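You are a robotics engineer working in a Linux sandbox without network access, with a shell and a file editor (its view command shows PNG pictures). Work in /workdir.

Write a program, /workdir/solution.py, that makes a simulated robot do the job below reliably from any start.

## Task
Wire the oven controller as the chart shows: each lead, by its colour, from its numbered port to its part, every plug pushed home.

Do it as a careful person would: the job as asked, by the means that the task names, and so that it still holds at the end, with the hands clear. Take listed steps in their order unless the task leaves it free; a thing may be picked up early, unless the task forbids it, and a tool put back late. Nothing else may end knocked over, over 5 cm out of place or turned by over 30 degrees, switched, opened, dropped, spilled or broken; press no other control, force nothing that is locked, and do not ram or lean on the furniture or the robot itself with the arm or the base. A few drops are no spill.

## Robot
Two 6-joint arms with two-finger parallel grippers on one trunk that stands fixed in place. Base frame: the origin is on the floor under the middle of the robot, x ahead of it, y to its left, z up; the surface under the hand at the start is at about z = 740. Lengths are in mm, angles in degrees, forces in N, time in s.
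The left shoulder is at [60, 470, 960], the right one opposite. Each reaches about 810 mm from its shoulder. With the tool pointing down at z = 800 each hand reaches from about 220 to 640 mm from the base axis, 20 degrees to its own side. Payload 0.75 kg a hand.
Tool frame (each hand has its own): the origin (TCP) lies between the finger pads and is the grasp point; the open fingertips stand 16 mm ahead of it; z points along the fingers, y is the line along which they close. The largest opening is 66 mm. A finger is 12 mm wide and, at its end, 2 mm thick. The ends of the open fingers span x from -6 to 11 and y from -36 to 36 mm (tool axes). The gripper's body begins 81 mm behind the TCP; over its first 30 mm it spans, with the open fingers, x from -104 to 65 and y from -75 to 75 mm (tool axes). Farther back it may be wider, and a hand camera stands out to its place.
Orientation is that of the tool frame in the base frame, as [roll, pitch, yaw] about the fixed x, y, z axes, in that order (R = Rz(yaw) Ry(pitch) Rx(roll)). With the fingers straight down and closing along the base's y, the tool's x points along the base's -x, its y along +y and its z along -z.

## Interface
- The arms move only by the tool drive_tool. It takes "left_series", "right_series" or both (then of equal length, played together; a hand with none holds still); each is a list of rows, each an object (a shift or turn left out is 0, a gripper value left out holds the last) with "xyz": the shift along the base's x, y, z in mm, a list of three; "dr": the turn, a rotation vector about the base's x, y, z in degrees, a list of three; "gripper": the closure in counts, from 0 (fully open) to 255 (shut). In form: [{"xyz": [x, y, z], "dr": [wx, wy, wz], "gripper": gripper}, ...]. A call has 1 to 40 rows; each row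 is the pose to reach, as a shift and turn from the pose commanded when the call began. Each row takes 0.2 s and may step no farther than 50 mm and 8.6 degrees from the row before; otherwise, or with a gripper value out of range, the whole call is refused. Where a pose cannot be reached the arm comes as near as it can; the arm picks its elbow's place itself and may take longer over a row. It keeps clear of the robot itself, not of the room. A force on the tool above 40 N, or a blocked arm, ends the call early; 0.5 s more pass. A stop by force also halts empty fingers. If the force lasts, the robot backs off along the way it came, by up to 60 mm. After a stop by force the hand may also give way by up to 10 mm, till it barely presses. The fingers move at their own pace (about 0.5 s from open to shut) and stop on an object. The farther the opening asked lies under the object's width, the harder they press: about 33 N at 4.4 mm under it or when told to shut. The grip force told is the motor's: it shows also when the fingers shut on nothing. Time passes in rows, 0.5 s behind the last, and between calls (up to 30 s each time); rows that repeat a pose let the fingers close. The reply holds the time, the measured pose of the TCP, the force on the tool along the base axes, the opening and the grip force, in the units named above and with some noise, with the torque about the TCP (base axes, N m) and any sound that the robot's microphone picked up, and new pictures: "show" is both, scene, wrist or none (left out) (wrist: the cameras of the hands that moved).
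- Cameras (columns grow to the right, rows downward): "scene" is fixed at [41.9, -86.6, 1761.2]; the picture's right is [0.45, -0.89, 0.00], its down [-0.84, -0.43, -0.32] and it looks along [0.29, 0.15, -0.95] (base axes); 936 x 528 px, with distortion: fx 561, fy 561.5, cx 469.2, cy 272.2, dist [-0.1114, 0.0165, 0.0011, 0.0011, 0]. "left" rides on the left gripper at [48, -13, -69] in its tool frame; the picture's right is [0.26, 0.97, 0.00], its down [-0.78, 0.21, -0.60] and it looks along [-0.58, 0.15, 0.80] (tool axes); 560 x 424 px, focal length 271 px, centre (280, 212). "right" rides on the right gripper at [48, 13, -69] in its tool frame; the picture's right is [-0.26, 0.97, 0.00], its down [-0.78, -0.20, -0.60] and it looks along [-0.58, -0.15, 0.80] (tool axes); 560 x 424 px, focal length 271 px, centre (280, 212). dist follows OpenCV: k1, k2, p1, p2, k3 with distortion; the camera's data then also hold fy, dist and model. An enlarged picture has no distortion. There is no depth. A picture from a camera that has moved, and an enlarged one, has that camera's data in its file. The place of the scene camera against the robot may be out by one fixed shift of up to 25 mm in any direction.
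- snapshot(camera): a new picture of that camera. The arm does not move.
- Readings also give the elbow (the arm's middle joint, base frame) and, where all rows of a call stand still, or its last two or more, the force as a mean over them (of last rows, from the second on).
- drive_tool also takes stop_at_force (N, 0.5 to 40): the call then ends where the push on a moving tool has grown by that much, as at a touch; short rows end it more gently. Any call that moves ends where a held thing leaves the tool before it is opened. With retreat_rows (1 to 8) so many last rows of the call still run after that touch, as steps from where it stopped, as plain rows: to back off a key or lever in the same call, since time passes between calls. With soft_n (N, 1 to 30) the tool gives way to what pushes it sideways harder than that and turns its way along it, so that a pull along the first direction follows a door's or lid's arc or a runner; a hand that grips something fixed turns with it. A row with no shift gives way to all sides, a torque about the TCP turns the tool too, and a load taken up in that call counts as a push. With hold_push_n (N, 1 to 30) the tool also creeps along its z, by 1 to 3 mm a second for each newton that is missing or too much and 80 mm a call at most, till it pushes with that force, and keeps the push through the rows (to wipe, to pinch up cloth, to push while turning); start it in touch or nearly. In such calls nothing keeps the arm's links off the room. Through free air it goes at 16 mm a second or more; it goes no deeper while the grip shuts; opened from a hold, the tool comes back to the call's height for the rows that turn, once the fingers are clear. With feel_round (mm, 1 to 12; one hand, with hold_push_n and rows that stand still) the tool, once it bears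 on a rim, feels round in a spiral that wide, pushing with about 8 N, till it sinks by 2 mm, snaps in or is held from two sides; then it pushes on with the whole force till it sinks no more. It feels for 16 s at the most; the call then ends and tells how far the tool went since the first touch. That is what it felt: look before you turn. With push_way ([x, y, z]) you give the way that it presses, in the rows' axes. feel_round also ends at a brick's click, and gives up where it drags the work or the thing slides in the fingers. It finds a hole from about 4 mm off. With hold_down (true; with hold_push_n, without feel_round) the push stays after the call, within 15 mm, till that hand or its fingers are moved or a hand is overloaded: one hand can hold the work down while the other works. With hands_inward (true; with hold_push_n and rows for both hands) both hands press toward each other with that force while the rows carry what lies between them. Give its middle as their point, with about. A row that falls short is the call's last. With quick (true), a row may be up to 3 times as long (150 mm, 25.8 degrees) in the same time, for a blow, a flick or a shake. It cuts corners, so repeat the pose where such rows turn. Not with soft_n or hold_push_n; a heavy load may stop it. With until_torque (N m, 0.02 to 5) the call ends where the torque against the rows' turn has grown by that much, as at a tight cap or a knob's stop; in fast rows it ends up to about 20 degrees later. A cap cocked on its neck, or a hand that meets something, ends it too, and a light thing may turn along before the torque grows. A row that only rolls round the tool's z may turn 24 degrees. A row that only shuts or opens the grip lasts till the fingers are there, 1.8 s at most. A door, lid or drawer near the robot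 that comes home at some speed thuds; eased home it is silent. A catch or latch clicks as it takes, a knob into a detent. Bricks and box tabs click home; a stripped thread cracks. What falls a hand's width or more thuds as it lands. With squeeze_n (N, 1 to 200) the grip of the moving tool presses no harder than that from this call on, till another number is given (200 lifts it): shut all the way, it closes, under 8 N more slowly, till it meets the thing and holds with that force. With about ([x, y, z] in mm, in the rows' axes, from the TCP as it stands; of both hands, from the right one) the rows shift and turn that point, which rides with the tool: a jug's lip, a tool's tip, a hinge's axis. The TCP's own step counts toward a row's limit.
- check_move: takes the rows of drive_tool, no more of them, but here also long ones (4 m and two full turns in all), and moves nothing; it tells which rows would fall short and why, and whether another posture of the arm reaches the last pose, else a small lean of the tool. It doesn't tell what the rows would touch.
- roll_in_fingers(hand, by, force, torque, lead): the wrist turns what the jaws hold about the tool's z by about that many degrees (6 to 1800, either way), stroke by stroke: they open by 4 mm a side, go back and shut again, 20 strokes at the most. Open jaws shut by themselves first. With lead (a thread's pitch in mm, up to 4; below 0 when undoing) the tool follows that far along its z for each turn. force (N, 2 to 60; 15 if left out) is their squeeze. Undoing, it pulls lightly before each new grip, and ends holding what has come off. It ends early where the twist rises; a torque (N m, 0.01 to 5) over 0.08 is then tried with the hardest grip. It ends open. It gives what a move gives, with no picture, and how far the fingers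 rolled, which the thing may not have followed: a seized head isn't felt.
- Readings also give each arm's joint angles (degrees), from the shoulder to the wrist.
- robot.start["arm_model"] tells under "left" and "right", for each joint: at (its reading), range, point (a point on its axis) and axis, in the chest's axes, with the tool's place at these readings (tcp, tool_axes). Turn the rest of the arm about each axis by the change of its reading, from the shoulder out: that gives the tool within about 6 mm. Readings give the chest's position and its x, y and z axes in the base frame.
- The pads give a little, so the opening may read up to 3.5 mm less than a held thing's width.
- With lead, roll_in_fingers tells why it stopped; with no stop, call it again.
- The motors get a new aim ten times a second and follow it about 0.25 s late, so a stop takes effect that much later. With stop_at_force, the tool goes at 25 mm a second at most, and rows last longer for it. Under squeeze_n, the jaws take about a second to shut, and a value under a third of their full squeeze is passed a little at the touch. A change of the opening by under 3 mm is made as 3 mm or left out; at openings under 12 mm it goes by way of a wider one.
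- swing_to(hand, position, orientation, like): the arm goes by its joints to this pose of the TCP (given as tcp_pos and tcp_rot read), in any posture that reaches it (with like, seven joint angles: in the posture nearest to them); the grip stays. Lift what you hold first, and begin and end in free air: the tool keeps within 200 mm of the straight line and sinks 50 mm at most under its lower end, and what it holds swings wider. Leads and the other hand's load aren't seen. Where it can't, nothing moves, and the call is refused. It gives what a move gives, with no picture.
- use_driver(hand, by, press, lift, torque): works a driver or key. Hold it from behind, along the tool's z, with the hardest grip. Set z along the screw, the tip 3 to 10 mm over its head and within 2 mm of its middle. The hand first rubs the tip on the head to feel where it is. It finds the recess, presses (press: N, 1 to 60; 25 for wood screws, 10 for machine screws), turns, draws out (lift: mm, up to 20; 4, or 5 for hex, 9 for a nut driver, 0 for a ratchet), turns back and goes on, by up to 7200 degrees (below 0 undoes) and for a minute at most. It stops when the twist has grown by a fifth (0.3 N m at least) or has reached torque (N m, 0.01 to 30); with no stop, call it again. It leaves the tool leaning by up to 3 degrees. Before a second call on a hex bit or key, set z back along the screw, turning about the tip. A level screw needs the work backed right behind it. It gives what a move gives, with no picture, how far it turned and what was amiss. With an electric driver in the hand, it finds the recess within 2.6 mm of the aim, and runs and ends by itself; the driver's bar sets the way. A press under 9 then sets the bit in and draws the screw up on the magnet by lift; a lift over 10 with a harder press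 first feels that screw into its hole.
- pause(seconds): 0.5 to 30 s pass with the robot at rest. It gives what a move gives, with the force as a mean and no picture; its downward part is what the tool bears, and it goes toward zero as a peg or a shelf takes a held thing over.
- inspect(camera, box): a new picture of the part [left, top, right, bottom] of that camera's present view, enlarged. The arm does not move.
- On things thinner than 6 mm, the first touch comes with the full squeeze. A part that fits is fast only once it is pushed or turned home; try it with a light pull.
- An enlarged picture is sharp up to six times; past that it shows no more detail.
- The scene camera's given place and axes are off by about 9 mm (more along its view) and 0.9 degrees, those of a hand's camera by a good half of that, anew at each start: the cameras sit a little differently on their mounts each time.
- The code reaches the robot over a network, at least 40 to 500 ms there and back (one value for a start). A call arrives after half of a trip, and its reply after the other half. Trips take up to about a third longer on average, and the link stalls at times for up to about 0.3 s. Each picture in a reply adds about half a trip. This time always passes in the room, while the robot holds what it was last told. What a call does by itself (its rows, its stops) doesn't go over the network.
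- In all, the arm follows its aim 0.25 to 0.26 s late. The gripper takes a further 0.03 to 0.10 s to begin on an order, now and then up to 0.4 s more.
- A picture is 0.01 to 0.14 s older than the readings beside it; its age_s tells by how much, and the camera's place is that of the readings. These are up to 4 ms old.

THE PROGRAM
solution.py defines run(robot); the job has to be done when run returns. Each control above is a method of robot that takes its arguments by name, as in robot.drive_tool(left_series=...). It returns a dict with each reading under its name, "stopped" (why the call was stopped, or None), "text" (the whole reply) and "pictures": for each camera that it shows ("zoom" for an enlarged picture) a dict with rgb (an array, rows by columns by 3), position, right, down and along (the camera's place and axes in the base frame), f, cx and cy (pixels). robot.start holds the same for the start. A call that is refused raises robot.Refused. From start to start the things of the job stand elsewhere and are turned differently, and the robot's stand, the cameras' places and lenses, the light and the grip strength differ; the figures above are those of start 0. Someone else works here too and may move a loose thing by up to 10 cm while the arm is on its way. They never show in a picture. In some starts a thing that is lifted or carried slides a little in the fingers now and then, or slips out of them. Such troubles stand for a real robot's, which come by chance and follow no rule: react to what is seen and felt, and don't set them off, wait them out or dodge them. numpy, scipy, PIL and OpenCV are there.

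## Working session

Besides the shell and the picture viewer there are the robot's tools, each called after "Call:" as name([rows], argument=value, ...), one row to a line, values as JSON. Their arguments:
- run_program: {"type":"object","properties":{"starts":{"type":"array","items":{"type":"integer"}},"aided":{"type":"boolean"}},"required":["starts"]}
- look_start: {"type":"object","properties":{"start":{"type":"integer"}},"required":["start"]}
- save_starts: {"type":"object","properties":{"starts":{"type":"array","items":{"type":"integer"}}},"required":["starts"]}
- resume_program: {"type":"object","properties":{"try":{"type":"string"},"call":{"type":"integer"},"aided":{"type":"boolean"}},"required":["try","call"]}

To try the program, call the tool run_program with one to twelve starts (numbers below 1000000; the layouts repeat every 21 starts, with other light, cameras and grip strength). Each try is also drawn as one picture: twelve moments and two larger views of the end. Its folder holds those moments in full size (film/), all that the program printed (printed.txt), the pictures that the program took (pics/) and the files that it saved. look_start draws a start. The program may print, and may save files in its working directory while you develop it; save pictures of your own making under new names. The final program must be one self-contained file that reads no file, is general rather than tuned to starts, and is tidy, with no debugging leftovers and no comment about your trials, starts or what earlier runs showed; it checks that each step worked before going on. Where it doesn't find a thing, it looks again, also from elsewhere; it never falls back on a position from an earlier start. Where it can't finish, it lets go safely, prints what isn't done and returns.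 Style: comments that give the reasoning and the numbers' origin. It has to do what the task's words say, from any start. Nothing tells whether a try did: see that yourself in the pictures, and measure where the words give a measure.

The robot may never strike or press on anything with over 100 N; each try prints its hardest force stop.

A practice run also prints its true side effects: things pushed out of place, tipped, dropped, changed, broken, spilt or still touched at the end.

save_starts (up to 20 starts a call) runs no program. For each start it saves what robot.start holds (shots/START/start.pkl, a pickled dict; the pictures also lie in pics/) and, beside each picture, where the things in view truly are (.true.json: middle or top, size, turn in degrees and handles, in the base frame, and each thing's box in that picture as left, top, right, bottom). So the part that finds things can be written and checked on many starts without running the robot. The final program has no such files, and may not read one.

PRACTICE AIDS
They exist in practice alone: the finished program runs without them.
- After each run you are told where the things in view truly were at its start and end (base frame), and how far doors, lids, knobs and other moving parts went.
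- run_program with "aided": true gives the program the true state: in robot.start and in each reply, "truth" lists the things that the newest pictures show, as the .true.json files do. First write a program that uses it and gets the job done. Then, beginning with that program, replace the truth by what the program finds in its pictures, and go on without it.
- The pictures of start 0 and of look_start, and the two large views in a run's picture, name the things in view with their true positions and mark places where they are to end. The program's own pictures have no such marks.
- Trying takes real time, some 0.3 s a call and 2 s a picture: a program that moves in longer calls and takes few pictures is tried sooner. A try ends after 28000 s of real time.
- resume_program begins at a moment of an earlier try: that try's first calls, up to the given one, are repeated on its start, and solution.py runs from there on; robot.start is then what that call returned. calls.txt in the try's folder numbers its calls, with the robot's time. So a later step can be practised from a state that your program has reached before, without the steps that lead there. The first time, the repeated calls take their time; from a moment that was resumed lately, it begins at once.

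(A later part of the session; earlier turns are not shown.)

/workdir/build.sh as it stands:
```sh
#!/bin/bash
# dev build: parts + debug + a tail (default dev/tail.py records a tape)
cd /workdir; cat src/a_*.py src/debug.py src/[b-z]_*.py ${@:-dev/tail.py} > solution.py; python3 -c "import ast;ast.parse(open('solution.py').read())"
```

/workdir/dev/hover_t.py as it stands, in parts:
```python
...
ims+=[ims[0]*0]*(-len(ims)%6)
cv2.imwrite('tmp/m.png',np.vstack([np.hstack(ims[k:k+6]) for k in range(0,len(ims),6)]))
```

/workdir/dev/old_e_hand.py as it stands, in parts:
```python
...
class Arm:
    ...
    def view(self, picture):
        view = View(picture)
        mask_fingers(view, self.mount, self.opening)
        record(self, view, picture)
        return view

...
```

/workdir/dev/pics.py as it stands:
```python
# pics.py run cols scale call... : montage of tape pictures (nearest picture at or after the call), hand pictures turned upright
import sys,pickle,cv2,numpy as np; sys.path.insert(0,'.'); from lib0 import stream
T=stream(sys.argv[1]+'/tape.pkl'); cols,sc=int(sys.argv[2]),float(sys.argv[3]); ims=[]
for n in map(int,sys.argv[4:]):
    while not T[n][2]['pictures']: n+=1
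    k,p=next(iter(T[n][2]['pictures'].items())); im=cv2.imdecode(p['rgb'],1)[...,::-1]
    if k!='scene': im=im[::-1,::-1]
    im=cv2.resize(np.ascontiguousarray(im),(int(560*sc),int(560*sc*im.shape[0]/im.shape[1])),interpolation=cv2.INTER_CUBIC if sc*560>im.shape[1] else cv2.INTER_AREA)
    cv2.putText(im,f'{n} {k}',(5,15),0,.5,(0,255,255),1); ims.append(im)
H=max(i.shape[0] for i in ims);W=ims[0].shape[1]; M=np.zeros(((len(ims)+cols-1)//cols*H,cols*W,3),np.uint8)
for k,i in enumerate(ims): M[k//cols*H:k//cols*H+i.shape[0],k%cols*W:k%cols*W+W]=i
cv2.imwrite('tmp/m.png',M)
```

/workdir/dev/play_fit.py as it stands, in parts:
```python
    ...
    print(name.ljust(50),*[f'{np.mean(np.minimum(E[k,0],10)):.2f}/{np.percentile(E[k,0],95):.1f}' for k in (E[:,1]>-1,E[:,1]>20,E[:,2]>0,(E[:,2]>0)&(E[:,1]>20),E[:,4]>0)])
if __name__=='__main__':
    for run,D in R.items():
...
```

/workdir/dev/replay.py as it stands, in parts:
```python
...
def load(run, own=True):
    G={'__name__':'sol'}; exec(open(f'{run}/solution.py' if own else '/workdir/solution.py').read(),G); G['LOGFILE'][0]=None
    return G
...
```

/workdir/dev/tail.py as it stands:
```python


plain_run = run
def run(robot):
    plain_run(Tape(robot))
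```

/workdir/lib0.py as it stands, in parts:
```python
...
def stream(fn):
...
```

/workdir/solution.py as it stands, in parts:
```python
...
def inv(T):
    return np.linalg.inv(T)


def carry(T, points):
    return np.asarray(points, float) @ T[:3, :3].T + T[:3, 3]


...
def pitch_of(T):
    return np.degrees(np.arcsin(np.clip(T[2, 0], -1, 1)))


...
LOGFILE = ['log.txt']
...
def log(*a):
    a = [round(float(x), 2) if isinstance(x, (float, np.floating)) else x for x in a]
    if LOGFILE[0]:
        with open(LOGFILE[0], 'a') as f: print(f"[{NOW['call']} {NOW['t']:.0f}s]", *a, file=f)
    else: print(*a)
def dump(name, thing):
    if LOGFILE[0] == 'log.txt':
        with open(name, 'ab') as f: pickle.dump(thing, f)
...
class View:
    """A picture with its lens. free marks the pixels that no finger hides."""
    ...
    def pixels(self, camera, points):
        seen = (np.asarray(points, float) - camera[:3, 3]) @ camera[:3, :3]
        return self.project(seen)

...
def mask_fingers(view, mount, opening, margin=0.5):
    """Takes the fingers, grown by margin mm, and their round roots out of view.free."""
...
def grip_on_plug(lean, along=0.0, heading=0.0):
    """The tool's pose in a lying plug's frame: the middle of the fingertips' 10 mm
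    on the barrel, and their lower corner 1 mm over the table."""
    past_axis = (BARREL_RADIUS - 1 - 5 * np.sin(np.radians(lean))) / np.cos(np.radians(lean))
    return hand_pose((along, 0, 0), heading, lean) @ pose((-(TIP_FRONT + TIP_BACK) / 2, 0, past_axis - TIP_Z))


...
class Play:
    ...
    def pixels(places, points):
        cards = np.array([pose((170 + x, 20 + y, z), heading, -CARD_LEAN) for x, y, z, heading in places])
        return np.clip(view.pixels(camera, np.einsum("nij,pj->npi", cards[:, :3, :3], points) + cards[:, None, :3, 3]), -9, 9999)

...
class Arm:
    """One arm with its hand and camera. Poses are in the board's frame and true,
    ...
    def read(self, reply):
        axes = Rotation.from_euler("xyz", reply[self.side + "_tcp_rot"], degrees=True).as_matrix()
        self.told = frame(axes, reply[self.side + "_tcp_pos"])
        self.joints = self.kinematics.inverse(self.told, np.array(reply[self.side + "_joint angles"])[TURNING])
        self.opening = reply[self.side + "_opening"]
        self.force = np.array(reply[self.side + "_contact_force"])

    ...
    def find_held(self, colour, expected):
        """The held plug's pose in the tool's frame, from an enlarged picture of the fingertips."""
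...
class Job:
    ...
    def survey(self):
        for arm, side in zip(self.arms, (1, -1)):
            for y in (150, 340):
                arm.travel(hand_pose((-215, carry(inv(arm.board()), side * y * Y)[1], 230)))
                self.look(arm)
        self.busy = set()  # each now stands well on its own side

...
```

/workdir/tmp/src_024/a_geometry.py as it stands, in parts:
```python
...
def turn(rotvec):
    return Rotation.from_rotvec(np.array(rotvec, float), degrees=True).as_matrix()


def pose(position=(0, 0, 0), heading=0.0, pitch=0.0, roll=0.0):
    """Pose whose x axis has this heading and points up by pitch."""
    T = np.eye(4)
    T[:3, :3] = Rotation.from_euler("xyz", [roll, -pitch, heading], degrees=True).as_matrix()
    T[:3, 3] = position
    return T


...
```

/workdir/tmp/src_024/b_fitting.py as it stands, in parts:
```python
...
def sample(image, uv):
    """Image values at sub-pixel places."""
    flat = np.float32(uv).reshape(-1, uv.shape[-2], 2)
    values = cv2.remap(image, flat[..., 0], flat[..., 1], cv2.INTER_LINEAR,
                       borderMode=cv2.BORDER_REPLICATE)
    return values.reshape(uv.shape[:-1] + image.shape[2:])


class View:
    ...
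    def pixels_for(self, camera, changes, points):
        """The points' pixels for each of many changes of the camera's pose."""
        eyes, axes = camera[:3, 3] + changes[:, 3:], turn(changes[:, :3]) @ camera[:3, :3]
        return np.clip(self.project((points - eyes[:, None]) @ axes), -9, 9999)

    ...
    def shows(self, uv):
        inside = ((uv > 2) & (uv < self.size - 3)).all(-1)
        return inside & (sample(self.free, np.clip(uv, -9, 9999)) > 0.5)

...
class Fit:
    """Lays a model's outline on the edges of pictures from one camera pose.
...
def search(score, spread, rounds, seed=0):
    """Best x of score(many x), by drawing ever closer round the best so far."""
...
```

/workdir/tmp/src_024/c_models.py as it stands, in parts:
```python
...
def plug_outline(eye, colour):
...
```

```bash
cd /workdir && cat > dev/held_test.py <<'E'
import sys,pickle
exec(open('solution.py').read()); LOGFILE[0]='/dev/null'
if len(sys.argv)>1: exec(open(sys.argv[1]).read())
D=[d for d in pickle.load(open('tmp/held.pkl','rb')) if d['first']]
class A: pass
out=[]
for d in D:
    a=A(); a.mount,a.opening=d['mount'],d['opening']; view=View(dict(d['pic'],rgb=cv2.imdecode(d['pic']['rgb'],1)))
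    a.enlarged=lambda *x: view
    expected=inv(grip_on_plug(d['lean'],d['along']))
    try: held=Arm.find_held(a,d['colour'],expected)
    except Trouble: held=None
    bx=min((495,545),key=lambda v:abs(v-d['board'][0,3])); by=min((20,70,120),key=lambda v:abs(v-d['board'][1,3]))
    def cen(T): return carry(d['tool']@T,9.75*X)
    t=min(d['truth'],key=lambda t:np.linalg.norm(np.array(t['centre'])-(bx,by,740)-cen(expected)))
    tc=np.array(t['centre'])-(bx,by,740); tp=90-t['tilt']
    row=dict(d=(d['run'],d['n'],d['colour']),nom=np.r_[cen(expected)-tc,pitch_of(d['tool']@expected),tp],est=None if held is None else np.r_[cen(held)-tc,pitch_of(d['tool']@held),tp],info=INFO[:] if 'INFO' in globals() else '')
    out.append(row)
pickle.dump(out,open('tmp/held_out.pkl','wb'))
E=np.array([r['est'] for r in out if r['est'] is not None]); N=np.array([r['nom'] for r in out])
print('n',len(out),'none',len(out)-len(E))
for name,M in (('nominal',N),('est',E)):
    e=np.c_[M[:,:3],abs(M[:,3])-M[:,4]]; print(name,'med',np.median(e,0),'90%',np.percentile(abs(e),90,axis=0),'99%',np.percentile(abs(e),99,axis=0))
for r in out:
    e=r['est']
    if e is None or abs(e[2])>1.6 or abs(abs(e[3])-e[4])>3 or abs(e[0])>3: print(r['d'],'nom',r['nom'].round(1),'est',None if e is None else e.round(1),r['info'])
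E
./build.sh; time python3 dev/held_test.py
```

```text
n 477 none 6
nominal med [1.27 0.1  1.11 0.09] 90% [3.36 0.67 2.76 3.98] 99% [ 5.61  1.05  5.32 12.06]
est med [0.48 0.17 0.22 0.39] 90% [1.08 0.69 0.84 1.52] 99% [ 1.58  1.07  1.39 17.13]
('016_start28', 347, 'white') nom [ 0.   0.2 -0.4  0.4 -5. ] est [ 1.2  0.5  1.3  6.  -5. ] 
('016_start28', 622, 'yellow') nom [-0.3 -0.1  0.9 -0.  -2. ] est [ 0.1 -0.   0.5  2.6 -2. ] 
('016_start32', 765, 'green') nom [ 0.8  0.1  0.7  0.2 -3. ] est [ 0.3  0.3 -0.5  2.7 -3. ] 
('016_start39', 952, 'yellow') nom [  4.4  -0.1  -1.2   0.2 -11. ] est [  0.2   0.4   0.3  11.  -11. ] 
('016_start39', 970, 'yellow') nom [  2.5  -1.1  -4.8  -0.6 -13. ] est [  0.5   0.4   0.1  13.8 -13. ] 
('016_start40', 729, 'white') nom [ 3.3  0.2 -0.2  0.1  1. ] est None 
('020_start43', 821, 'green') nom [-0.7 -0.2  0.1 -0.1 -2. ] est [-0.4 -0.1  0.4  2.9 -2. ] 
('020_start43', 864, 'green') nom [ 1.9  0.4 -1.7  0.2 -7. ] est [-0.1 -0.1  0.6  7.5 -7. ] 
('020_start44', 277, 'yellow') nom [ 0.9 -0.7  0.  -0.  -2. ] est [ 0.6 -0.6 -0.7  2.1 -2. ] 
('020_start44', 1016, 'red') nom [-11.1   0.6  -2.8  -2.7  -2. ] est [ 0.1  0.4  0.4  2.9 -2. ] 
('020_start48', 223, 'blue') nom [ 0.8 -0.1  2.8  0.1 -3. ] est [ 0.6  0.2  0.4  2.4 -3. ] 
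('022_start54', 292, 'blue') nom [ 0.9  0.2  0.9 -0.3 -3. ] est [ 1.   0.3  0.6  2.3 -3. ] 
('022_start54', 931, 'white') nom [-0.2  0.7  0.1 -0.1 -4. ] est [ 0.3  0.6  0.4  3.1 -4. ] 
('022_start59', 650, 'red') nom [ 5.5 -0.6  0.5  0.2 -3. ] est [ 1.2 -0.3 -0.6  2.7 -3. ] 
('022_start59', 899, 'yellow') nom [  3.8   1.  -10.1   0.4 -16. ] est [  0.5   0.1   0.   16.5 -16. ] 
('022_start60', 155, 'blue') nom [ 3.7  0.1  1.1  0.5 -6. ] est [ 0.8  0.3  0.8  6.9 -6. ] 
('022_start61', 368, 'yellow') nom [ 1.5 -0.1 -1.   0.4 -2. ] est [ 1.   0.1 -0.4  2.5 -2. ] 
('022_start63', 677, 'red') nom [ 3.3 -0.3  1.2  0.8 -2. ] est [ 1.1 -0.3 -0.7  1.2 -2. ] 
('022_start64', 324, 'white') nom [ 1.3 -0.5  1.5  0.6  0. ] est [ -0.   -1.2  -3.8 -11.4   0. ] 
('022_start65', 780, 'green') nom [-1.2 -0.1 -1.7  0.  -8. ] est [-0.5 -0.   0.8  8.3 -8. ] 
('022_start68', 830, 'green') nom [ 7.6 -0.2  1.   0.2 12. ] est None 
('022_start70', 299, 'white') nom [-0.7  0.5  0.4  0.1  8. ] est None 
('024_start75', 339, 'blue') nom [-1.1  0.2  0.7 -0.1 -4. ] est [ 0.5  0.5  0.5  3.1 -4. ] 
('024_start75', 675, 'green') nom [-3.5  1.2  1.7  0.   1. ] est None 
('024_start75', 710, 'green') nom [-5.  -2.4  4.2 -0.1 -3. ] est None 
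('024_start75', 746, 'green') nom [  2.8  -0.8  -6.7   0.1 -11. ] est [  0.1   0.1   0.1  11.3 -11. ] 
('024_start75', 785, 'green') nom [-0.6  0.1  1.1 -0.  -4. ] est [ 0.   0.   0.4  4.5 -4. ] 
('024_start75', 824, 'yellow') nom [ 0.6  0.3  0.7 -0.  -6. ] est [ 0.8  0.3 -0.1  7.6 -6. ] 
('024_start75', 1285, 'green') nom [ 1.2 -0.4  1.7 -0.1 -3. ] est [ 0.2 -0.3  0.1  2.7 -3. ] 
('024_start80', 840, 'red') nom [-0.4  0.7 -4.9  0.1 18. ] est None 
('024_start84', 453, 'white') nom [1.5 0.8 3.2 0.4 0. ] est [ 1.   1.   1.6 -0.3  0. ] 
('024_start86', 286, 'white') nom [1.4 0.2 0.9 0.2 0. ] est [ -0.4   0.6  -5.2 -15.    0. ] 
('024_start86', 929, 'green') nom [  3.    0.6  -0.8   0.1 -10. ] est [ -0.3   0.7   0.    9.1 -10. ] 
('024_start91', 198, 'blue') nom [ 1.7  0.2  0.9  0.  -5. ] est [ 1.1  0.2  0.9  4.4 -5. ] 
('024_start91', 502, 'red') nom [ 2.2  0.  -2.7  0.1 -5. ] est [ 0.8  0.1  0.6  5.3 -5. ] 
('024_start92', 522, 'red') nom [ 0.2  0.4  0.8  0.2 -4. ] est [ 0.1  0.2 -0.6  3.2 -4. ] 
('024_start92', 794, 'green') nom [ 1.5  0.4  1.3  0.1 -3. ] est [-0.2  0.4  0.3  2.4 -3. ] 
real	0m24.507s
user	0m24.548s
sys	0m0.136s
```

```bash
cd /workdir && sed -i "s/tp=90-t\['tilt'\]/tp=t['tilt']-90/; s/abs(M\[:,3\])-M\[:,4\]/M[:,3]-M[:,4]/; s/abs(abs(e\[3\])-e\[4\])>3/abs(e[3]-e[4])>2.7/" dev/held_test.py && cat > tmp/p1.py <<'E'
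INFO=[]
def find_barrel(view, camera, colour, guess, spread, shows, least_share):
    def outline(eye, plug):
        model = plug_outline(eye, colour)
        return model[:, shows(carry(plug, model[0]))]

    local, spread = inv(guess) @ camera, np.array(spread, float)
    points, _, outward, steps = outline(local[:3, 3], guess)
    if len(points) < 22:
        return None
    pixel = np.linalg.norm(local[:3, 3]) / view.f  # mm
    soft = cv2.GaussianBlur(view.rgb, (0, 0), max(0.22 / pixel, 0.6))

    def contrast(slips):
        rotvec = np.outer(slips[:, 2], Y)
        eyes = np.einsum("nij,nj->ni", turn(rotvec), local[:3, 3] - slips[:, [0, 0, 1]] * [1, 0, 1])
        changes = np.c_[rotvec, eyes - local[:3, 3]]
        outside, inside = (sample(soft, view.pixels_for(local, changes, points + way * outward))
                           for way in (0.5, -0.5))
        rise = np.where(steps.any(1), ((outside - inside) * steps).sum(2), np.linalg.norm(outside - inside, axis=2))
        return np.tanh(rise / 20).sum(1) - 0.3 * ((slips / spread) ** 2).sum(1)

    def refine(x, z, pitch):
        rough = guess @ pose((x, 0, z), pitch=pitch)
        def place(x):
            return rough @ pose(x[:3], x[3], x[4])
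        fit = Fit([view], lambda eye: outline(eye, rough), lambda x: inv(place(x)) @ camera,
                  np.diag(np.square([1.5, 0.5, spread[1] / 2, 0.8, spread[2] / 2])),
                  np.array([2.5, 1.5, 1, 0.8]) * max(view.f / 271, 2))
        return place(fit.x), fit
    best = search(contrast, spread, [(1, 3000), (0.25, 800), (0.08, 400)])[0]
    fits = [refine(*s) for s in (best, (0,0,0))]
    INFO[:] = [best.round(1)]+[(f.found, round(f.share,2)) for _,f in fits]
    plug, fit = max(fits, key=lambda p: p[1].found)
    return plug if fit.found >= 22 and fit.share > least_share else None
E
python3 dev/held_test.py; python3 dev/held_test.py tmp/p1.py
```

```text
n 477 none 6
nominal med [1.27 0.1  1.11 0.11] 90% [3.36 0.67 2.76 4.01] 99% [ 5.61  1.05  5.32 12.45]
est med [ 0.48  0.17  0.22 -0.15] 90% [1.08 0.69 0.84 0.83] 99% [1.58 1.07 1.39 1.21]
('016_start40', 729, 'white') nom [ 3.3  0.2 -0.2  0.1 -1. ] est None 
('022_start64', 324, 'white') nom [ 1.3 -0.5  1.5  0.6  0. ] est [ -0.   -1.2  -3.8 -11.4   0. ] 
('022_start68', 830, 'green') nom [  7.6  -0.2   1.    0.2 -12. ] est None 
('022_start70', 299, 'white') nom [-0.7  0.5  0.4  0.1 -8. ] est None 
('024_start75', 675, 'green') nom [-3.5  1.2  1.7  0.  -1. ] est None 
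('024_start75', 710, 'green') nom [-5.  -2.4  4.2 -0.1  3. ] est None 
('024_start80', 840, 'red') nom [ -0.4   0.7  -4.9   0.1 -18. ] est None 
('024_start84', 453, 'white') nom [1.5 0.8 3.2 0.4 0. ] est [ 1.   1.   1.6 -0.3  0. ] 
('024_start86', 286, 'white') nom [1.4 0.2 0.9 0.2 0. ] est [ -0.4   0.6  -5.2 -15.    0. ] 
n 477 none 4
nominal med [1.27 0.1  1.11 0.11] 90% [3.36 0.67 2.76 4.01] 99% [ 5.61  1.05  5.32 12.45]
est med [ 0.49  0.18  0.25 -0.05] 90% [1.08 0.67 0.87 0.85] 99% [1.58 1.04 1.29 1.12]
('022_start68', 830, 'green') nom [  7.6  -0.2   1.    0.2 -12. ] est None [array([ -7.8,   2.3, -12.1]), (27, 0.42), (5, 0.07)]
('022_start70', 299, 'white') nom [-0.7  0.5  0.4  0.1 -8. ] est None [array([ -0.9,  -0.6, -20.4]), (23, 0.38), (17, 0.22)]
('024_start75', 710, 'green') nom [-5.  -2.4  4.2 -0.1  3. ] est None [array([ 5.8, -1.7, 11.9]), (24, 0.33), (11, 0.14)]
('024_start80', 840, 'red') nom [ -0.4   0.7  -4.9   0.1 -18. ] est None [array([12.3,  3.6,  0.8]), (25, 0.33), (8, 0.1)]
('024_start84', 453, 'white') nom [1.5 0.8 3.2 0.4 0. ] est [ 1.   1.   1.6 -0.2  0. ] [array([-1.4, -0.9, -1.2]), (57, 0.71), (60, 0.76)]
```

```bash
cd /workdir && cat > dev/survey_data.py <<'E'
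# survey pictures of each run -> tmp/survey.pkl
import sys,pickle,re,glob,os; sys.path.insert(0,'.'); from lib0 import stream
import numpy as np
D={}
for run in sorted(glob.glob('runs/02[024]_*')+glob.glob('runs/01[56]_*')):
    L=open(run+'/log.txt').read().split('\n'); V={v['n']:v for v in stream(run+'/views.pkl')}
    ns=[int(l[1:].split()[0]) for l in L if re.match(r'\[\d+ \d+s\] plugs',l)][:4]
    if len(ns)<4: continue
    T=[]
    with open(run+'/tape00.pkl','rb') as f:
        for k in range(ns[-1]+1): T.append(pickle.load(f))
    D[run[5:]]=[dict(pic=next(iter(T[n][2]['pictures'].values())),**V[n]) for n in ns]
pickle.dump(D,open('tmp/survey.pkl','wb')); print(len(D), sorted({int(k.split('start')[1])%21 for k in D}))
E
python3 dev/survey_data.py; cat > dev/survey_show.py <<'E'
import sys,pickle
exec(open('solution.py').read()); LOGFILE[0]='/dev/null'
D=pickle.load(open('tmp/survey.pkl','rb'))
def mosaic(name,s=1.0):
    xs,ys=np.meshgrid(np.arange(-20,-320,-1/s),np.arange(420,-460,-1/s),indexing='ij'); P=np.dstack([xs,ys,0*xs+3])
    out=np.zeros(xs.shape+(3,)); best=np.full(xs.shape,1e9)
    for d in D[name]:
        v=View(dict(d['pic'],rgb=cv2.imdecode(d['pic']['rgb'],1))); mask_fingers(v,d['mount'],d['opening']); cam=d['tool']@d['mount']
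        uv=np.clip(v.pixels(cam,P),-9,9999); dist=np.where(v.shows(uv),np.linalg.norm(P-cam[:3,3],axis=2),1e9)
        m=dist<best; out[m]=sample(v.rgb,uv)[m]; best=np.minimum(best,dist)
    im=np.uint8(out[...,::-1]).copy(); cv2.putText(im,f"{name} L{int(name.split('start')[1])%21}",(5,15),0,.55,(0,255,255),1); return im
if __name__=='__main__':
    names=[next(k for k in sorted(D,reverse=True) if int(k.split('start')[1])%21==int(a)) for a in sys.argv[1:]]
    ims=[mosaic(n) for n in names]
    cv2.imwrite('tmp/m.png',np.vstack([np.hstack(ims[k:k+2]) for k in range(0,len(ims),2)]))
E
python3 dev/survey_show.py 0 1 2 5 7 8 12 14 18 19
```

```text
55 [0, 1, 2, 3, 4, 5, 6, 7, 8, 9, 10, 11, 12, 13, 14, 15, 16, 17, 18, 19]
```

View /workdir/tmp/m.png

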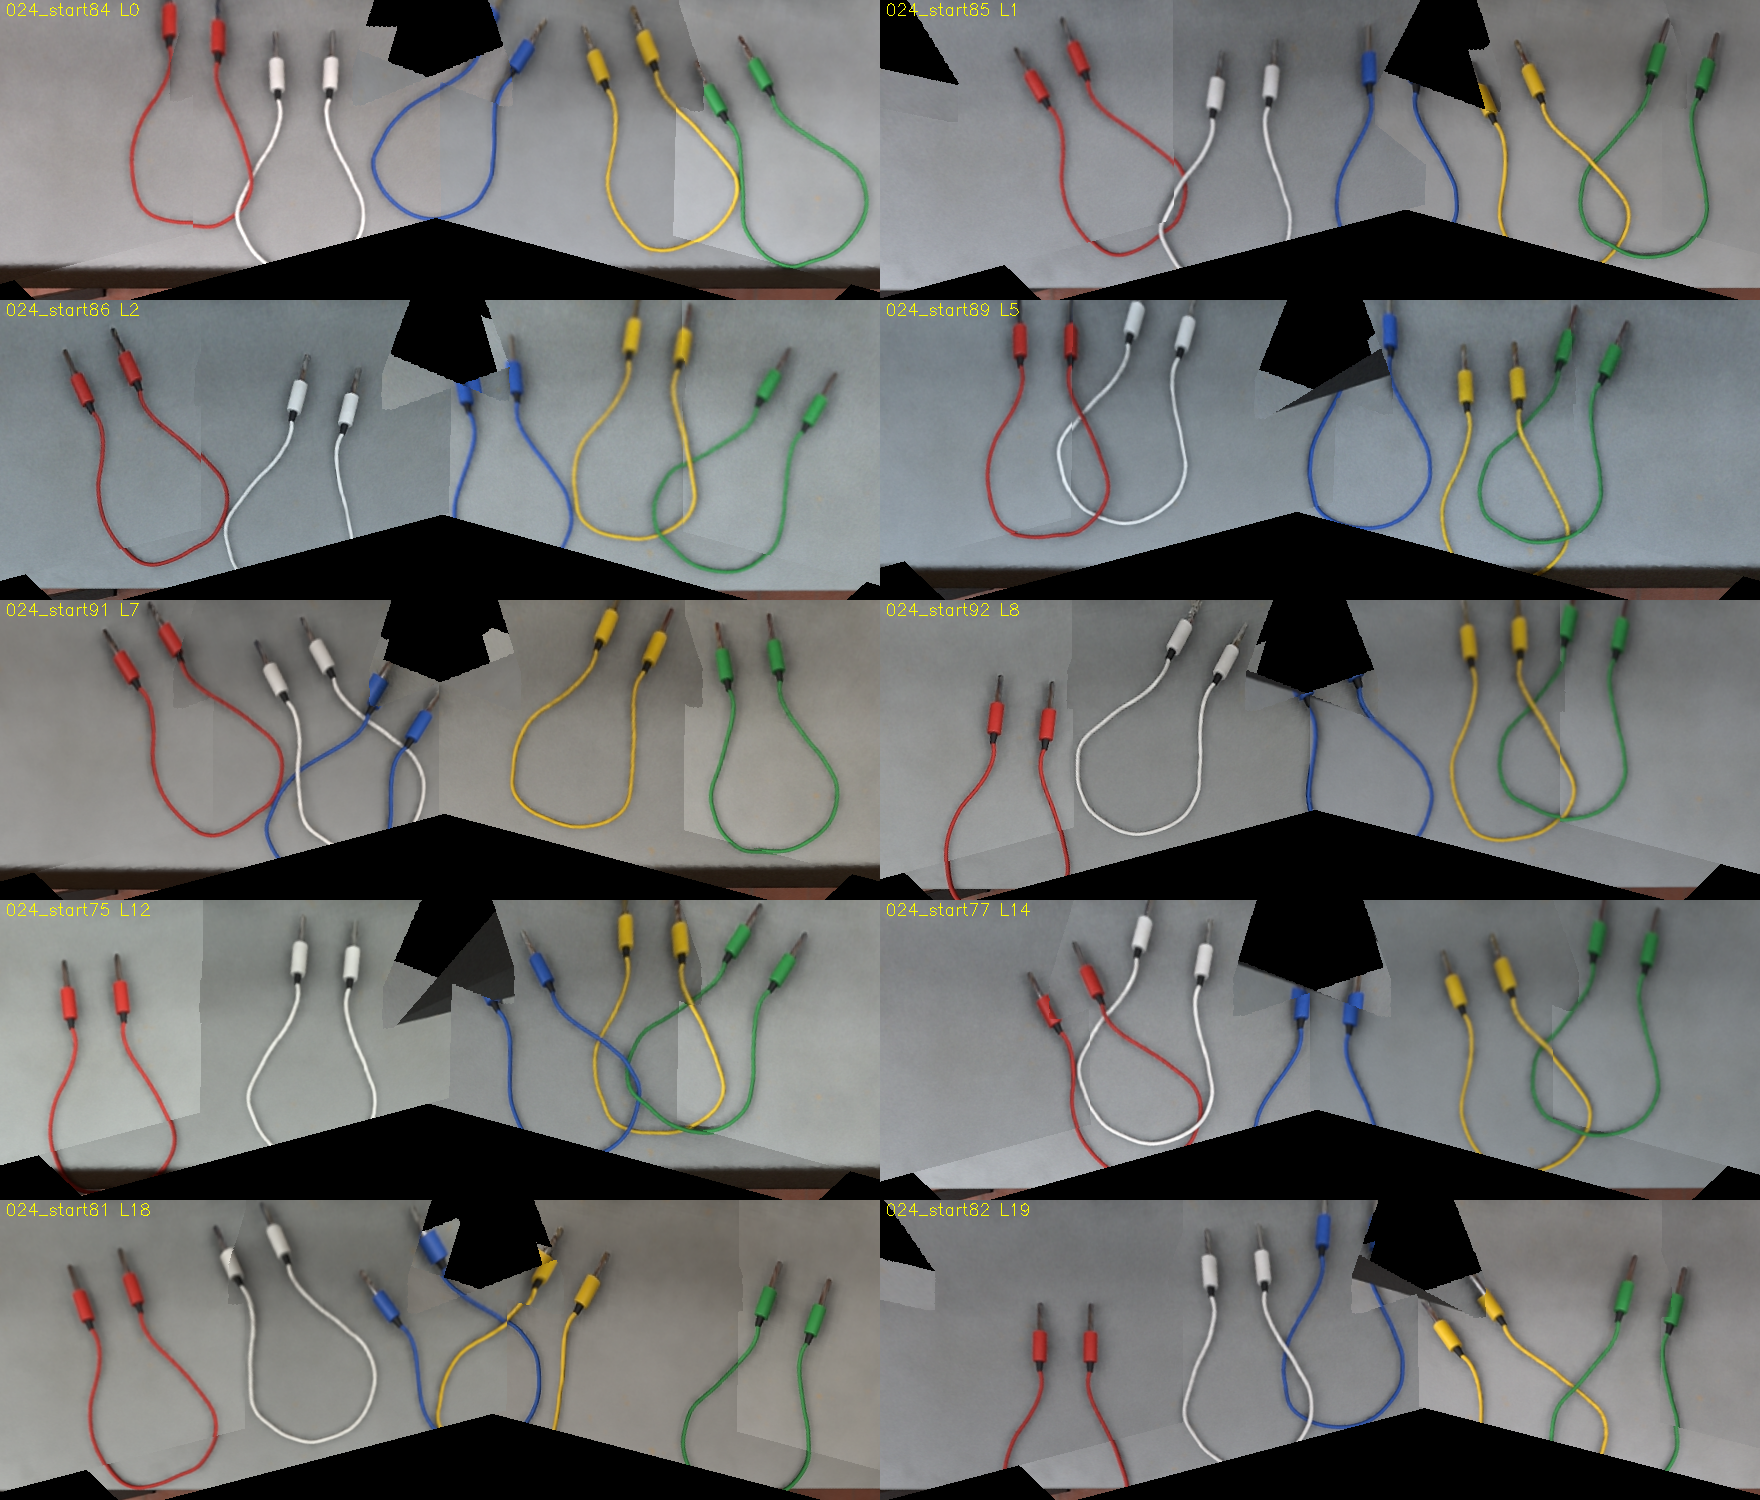

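```bash
cd /workdir
cat > dev/seats.py <<'E'
import re,glob,sys,collections
first=[];allv=[]
for run in sorted(glob.glob('runs/02[0-9]_*')+glob.glob('runs/01[56]_*')):
    if len(sys.argv)>1 and sys.argv[1] not in run: continue
    snap=None; hist=collections.defaultdict(list)
    for l in open(run+'/log.txt'):
        if 'swing' in l: snap=False
        if 'PUSH' in l and 'snap' in l: snap=True
        m=re.search(r'seat (.*) (\S+)$',l)
        if m and m[2]!='None':
            hist[m[1]].append(('' if snap is None else 'S' if snap else 'n')+m[2]); snap=None
    for k,h in hist.items():
        allv.append(h)
        if any(x[0]=='n' for x in h) or max(float(x.lstrip('Sn')) for x in h)>1.3: print(run[5:],k,*h)
import numpy as np
v=np.array([float(x.lstrip('S')) for h in allv for x in h if not any(y[0]=='n' for y in h)]); print(len(allv),len(v),np.percentile(v,[0,1,10,50,90,99,100]))
E
python3 dev/seats.py; awk -F'[][ ]' '$2>=468 && $2<=482' runs/024_start81/log.txt | grep -vE "miss|blob" | cut -c1-150; python3 dev/pics.py runs/024_start81 3 1.0 470 477 479
```

```text
015_start21 port 3 n15.73 S-0.28 -0.34
015_start24 port 4 n10.01 S0.24 0.18
015_start27 GAS S0.73 1.36
015_start27 FAISCA S0.92 1.44
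015_start29 port 5 n12.01 S-0.1 -0.27
015_start29 FAISCA S1.22 1.44
015_start30 FONTE S1.22 1.39
015_start31 port 5 n4.54 S-0.01 -0.32
015_start31 FONTE S1.45 1.3
016_start22 port 5 n12.09 S-0.38 0.03
016_start22 port 4 n7.15 S-0.78 -1.56
016_start39 port 5 n9.44 n10.6 S-0.18 -0.71
020_start52 port 5 n11.01 S0.54 -0.06
[468 637s] picture left 271
[468 637s] locate left [-0.    0.01 -0.    0.18  0.1   0.13] 182 0.88 True 1
[468 637s] plugs y[-104.  110.  -29.] g[-113. -565.  -26.] g[-112. -610.  -22.] r[-112.  444.   13.] w[-116.  271.    9.] w[-229.  253.   26.] r[-111.
[468 637s] MOVE yellow [-104.01  109.79  -28.69] left (20, 0) port 4 4.9 None
[469 639s] send left 5 [-107.49  111.87   65.53] q [ 38.  27. 107.  -3.  26.  18.] lag [ 0.19  0.46 -0.21 -0.7  -0.26  0.83] F [ 3.9 -2.3  5.1] 28.1 
[470 639s] picture left 271
[470 639s] locate left [-0.05  0.02  0.07  0.06  0.03  0.25] 102 0.91 True 1
[470 639s] hover [ 0.45  0.26 -1.16  0.26 -0.07] 84 0.85
[470 639s] cords False -2 0 115.64 2.51
[471 641s] send left 1 [-108.04  111.57   65.44] q [ 38.  27. 107.  -3.  26.  18.] lag [ 0.07  0.48 -0.37 -0.45 -0.03  0.41] F [ 2.  -2.6  5.4] 0.0 
[472 642s] send left 4 [-107.1   110.35   33.53] q [ 38.  31. 107.  -4.  22.  20.] lag [-0.02  0.36 -0.24 -0.88 -0.08  0.83] F [ 2.1 -2.2  5. ] 0.0 
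[473 643s] send left 1 [-107.02  110.51   33.23] q [ 38.  31. 107.  -5.  21.  20.] lag [ 0.    0.34 -0.33 -0.78  0.12  0.76] F [ 3.5 -2.8  4.9] 28.1 
[474 644s] send left 2 [-105.05  111.07   20.07] q [ 38.  33. 107.  -6.  19.  21.] lag [-0.08  0.37 -1.14 -0.31  0.03  0.18] F [-10.2   7.1   5.8] 28.
[475 645s] send left 1 [-102.78  111.39   19.81] q [ 37.  33. 107.  -5.  19.  20.] lag [ 0.27  0.22 -1.02 -1.2   0.47  1.37] F [-11.    9.2   5.2] 12.
[475 645s] at grasp [-0.48 -0.37  0.07  3.39  0.08  1.02] 28.0 12.6
[476 649s] send left 13 [-71.37 -37.79  52.32] q [48. 46. 74. -6. 36. 60.] lag [-0.13  0.5  -0.95 -0.1   0.47 -0.16] F [ 3.5 -2.   4.6] 12.6 
[477 649s] picture left 716
[477 649s] barrel yellow [-1.66 -0.75 -0.55] [ 0.04  0.34 -0.4   0.11  0.18] 40 0.58
[477 649s] entry port 4 2.34 -14
[478 650s] send left 2 [-61.45 -37.12  50.79] q [47. 48. 71. -6. 38. 60.] lag [-0.46  0.06 -1.2   0.33  0.15 -0.62] F [-15.9  15.5   2. ] 12.6 
[479 650s] picture left 271
[479 650s] locate left [ 0.04  0.07  0.06 -0.05  0.32 -0.48] 25 0.76 True 8
[479 650s] swing (0, 0.42) 18.85
[480 652s] send left 2 [-55.53 -36.85  52.01] q [46. 48. 70. -5. 38. 59.] lag [-0.39  0.02 -1.11  0.21  0.14 -0.6 ] F [-14.9  14.9   2.1] 12.6 
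[481 653s] send left 2 [-50.77 -36.38  51.59] q [46. 49. 69. -5. 38. 58.] lag [-0.34  0.08 -1.43  0.24  0.53 -0.65] F [-14.2  14.6   3. ] 12.6 
[482 654s] send left 2 [-46.66 -37.27  52.17] q [46. 49. 68. -5. 39. 57.] lag [-0.35  0.01 -1.29  0.2   0.5  -0.71] F [-15.5  15.3   2.5] 12.6 Traceback (most recent call last):
  File "/workdir/dev/seats.py", line 6, in <module>
    for l in open(run+'/log.txt'):
             ~~~~^^^^^^^^^^^^^^^^
FileNotFoundError: [Errno 2] No such file or directory: 'runs/021_start5/log.txt'
```

View /workdir/tmp/m.png

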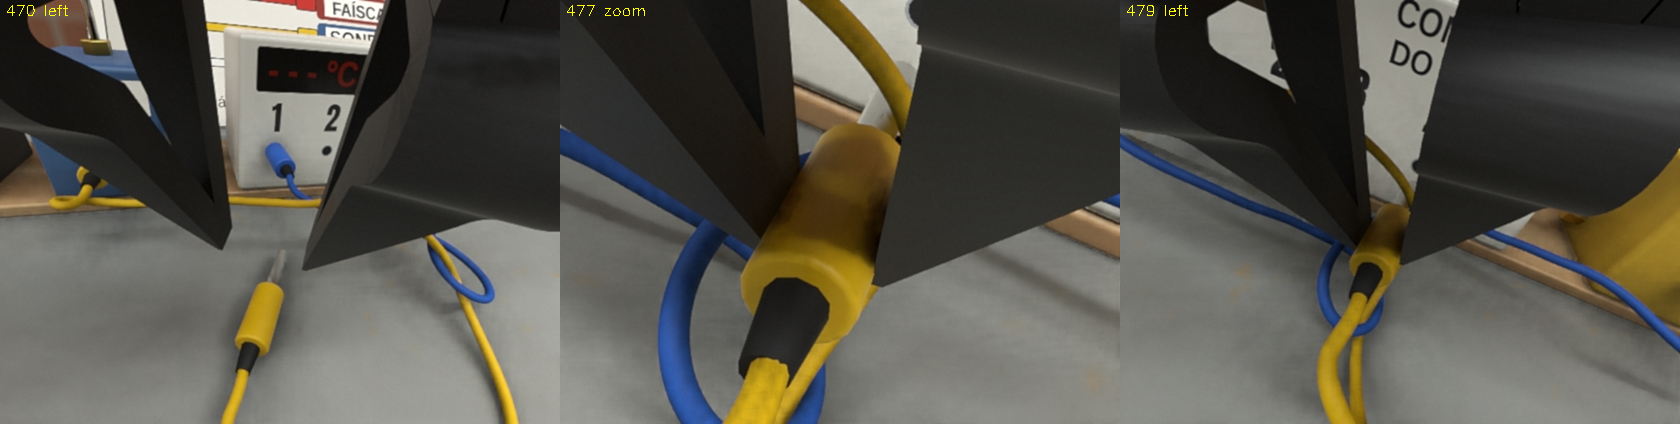

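```bash
cd /workdir && sed -i "s/    if len(sys.argv)>1 and/    if '021' in run: continue\n    if len(sys.argv)>1 and/" dev/seats.py && python3 dev/seats.py | tail -32; cat > tmp/own.py <<'E'
import sys,re,glob,collections; sys.path.insert(0,'.'); from lib0 import stream
import numpy as np
x,y=np.meshgrid(np.arange(-24,47,2),np.arange(-20,21,2),indexing='ij')
R=collections.defaultdict(list)
for run in sorted(glob.glob('runs/02[24]_*')):
    C={c[0]:c for c in stream(run+'/cords.pkl')}
    for l in open(run+'/log.txt'):
        m=re.match(r'\[(\d+) \d+s\] MOVE (\w+)',l)
        if m: col=m[2]
        m=re.match(r'\[(\d+) \d+s\] cords (\w+)',l)
        if m and m[2]=='False':
            n=(C[int(m[1])][1][(abs(y)<=14)&(x>24)]>0.5).sum(); R[col].append(n)
            if n>=4 and col!='white': print(run,m[1],col,n)
for c,v in R.items(): print(c,len(v),np.percentile(v,[50,75,90,100]),(np.array(v)>=4).sum())
E
python3 tmp/own.py
```

```text
015_start21 port 3 n15.73 S-0.28 -0.34
015_start24 port 4 n10.01 S0.24 0.18
015_start27 GAS S0.73 1.36
015_start27 FAISCA S0.92 1.44
015_start29 port 5 n12.01 S-0.1 -0.27
015_start29 FAISCA S1.22 1.44
015_start30 FONTE S1.22 1.39
015_start31 port 5 n4.54 S-0.01 -0.32
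015_start31 FONTE S1.45 1.3
016_start22 port 5 n12.09 S-0.38 0.03
016_start22 port 4 n7.15 S-0.78 -1.56
016_start39 port 5 n9.44 n10.6 S-0.18 -0.71
020_start52 port 5 n11.01 S0.54 -0.06
022_start70 port 3 n5.36 S-0.26 -0.31
022_start79 port 5 n10.41 S-0.21 0.34
023_start61 port 3 n2.06 S0.43 0.23
024_start77 port 3 n12.79 S0.07 -0.12
024_start80 port 4 n4.27 S-0.14 -0.01
024_start81 port 4 n2.09 n1.81 n1.72 n1.76 2.35
024_start81 port 5 n2.44 n2.75 n2.84 n2.83 n2.61 2.67 n2.89 S2.3
024_start85 port 5 n9.56 S-0.44 -0.32
024_start86 port 4 n9.32 S0.17 0.17
024_start91 ALARME n2.6 S-0.48 -0.31
554 1052 [-2.4    -1.0645 -0.569  -0.11    0.35    1.0749  1.45  ]
runs/022_start59 605 yellow 62
runs/022_start59 776 yellow 11
runs/022_start63 173 yellow 8
runs/022_start70 546 yellow 20
runs/022_start79 554 yellow 27
runs/024_start100 754 green 23
runs/024_start80 914 green 68
runs/024_start81 470 yellow 83
runs/024_start84 162 yellow 10
green 111 [ 0.  0.  0. 68.] 2
white 139 [ 0.   0.   1.2 50. ] 9
blue 40 [0. 0. 0. 1.] 0
yellow 107 [ 0.  0.  1. 83.] 7
red 102 [0. 0. 0. 3.] 0
```

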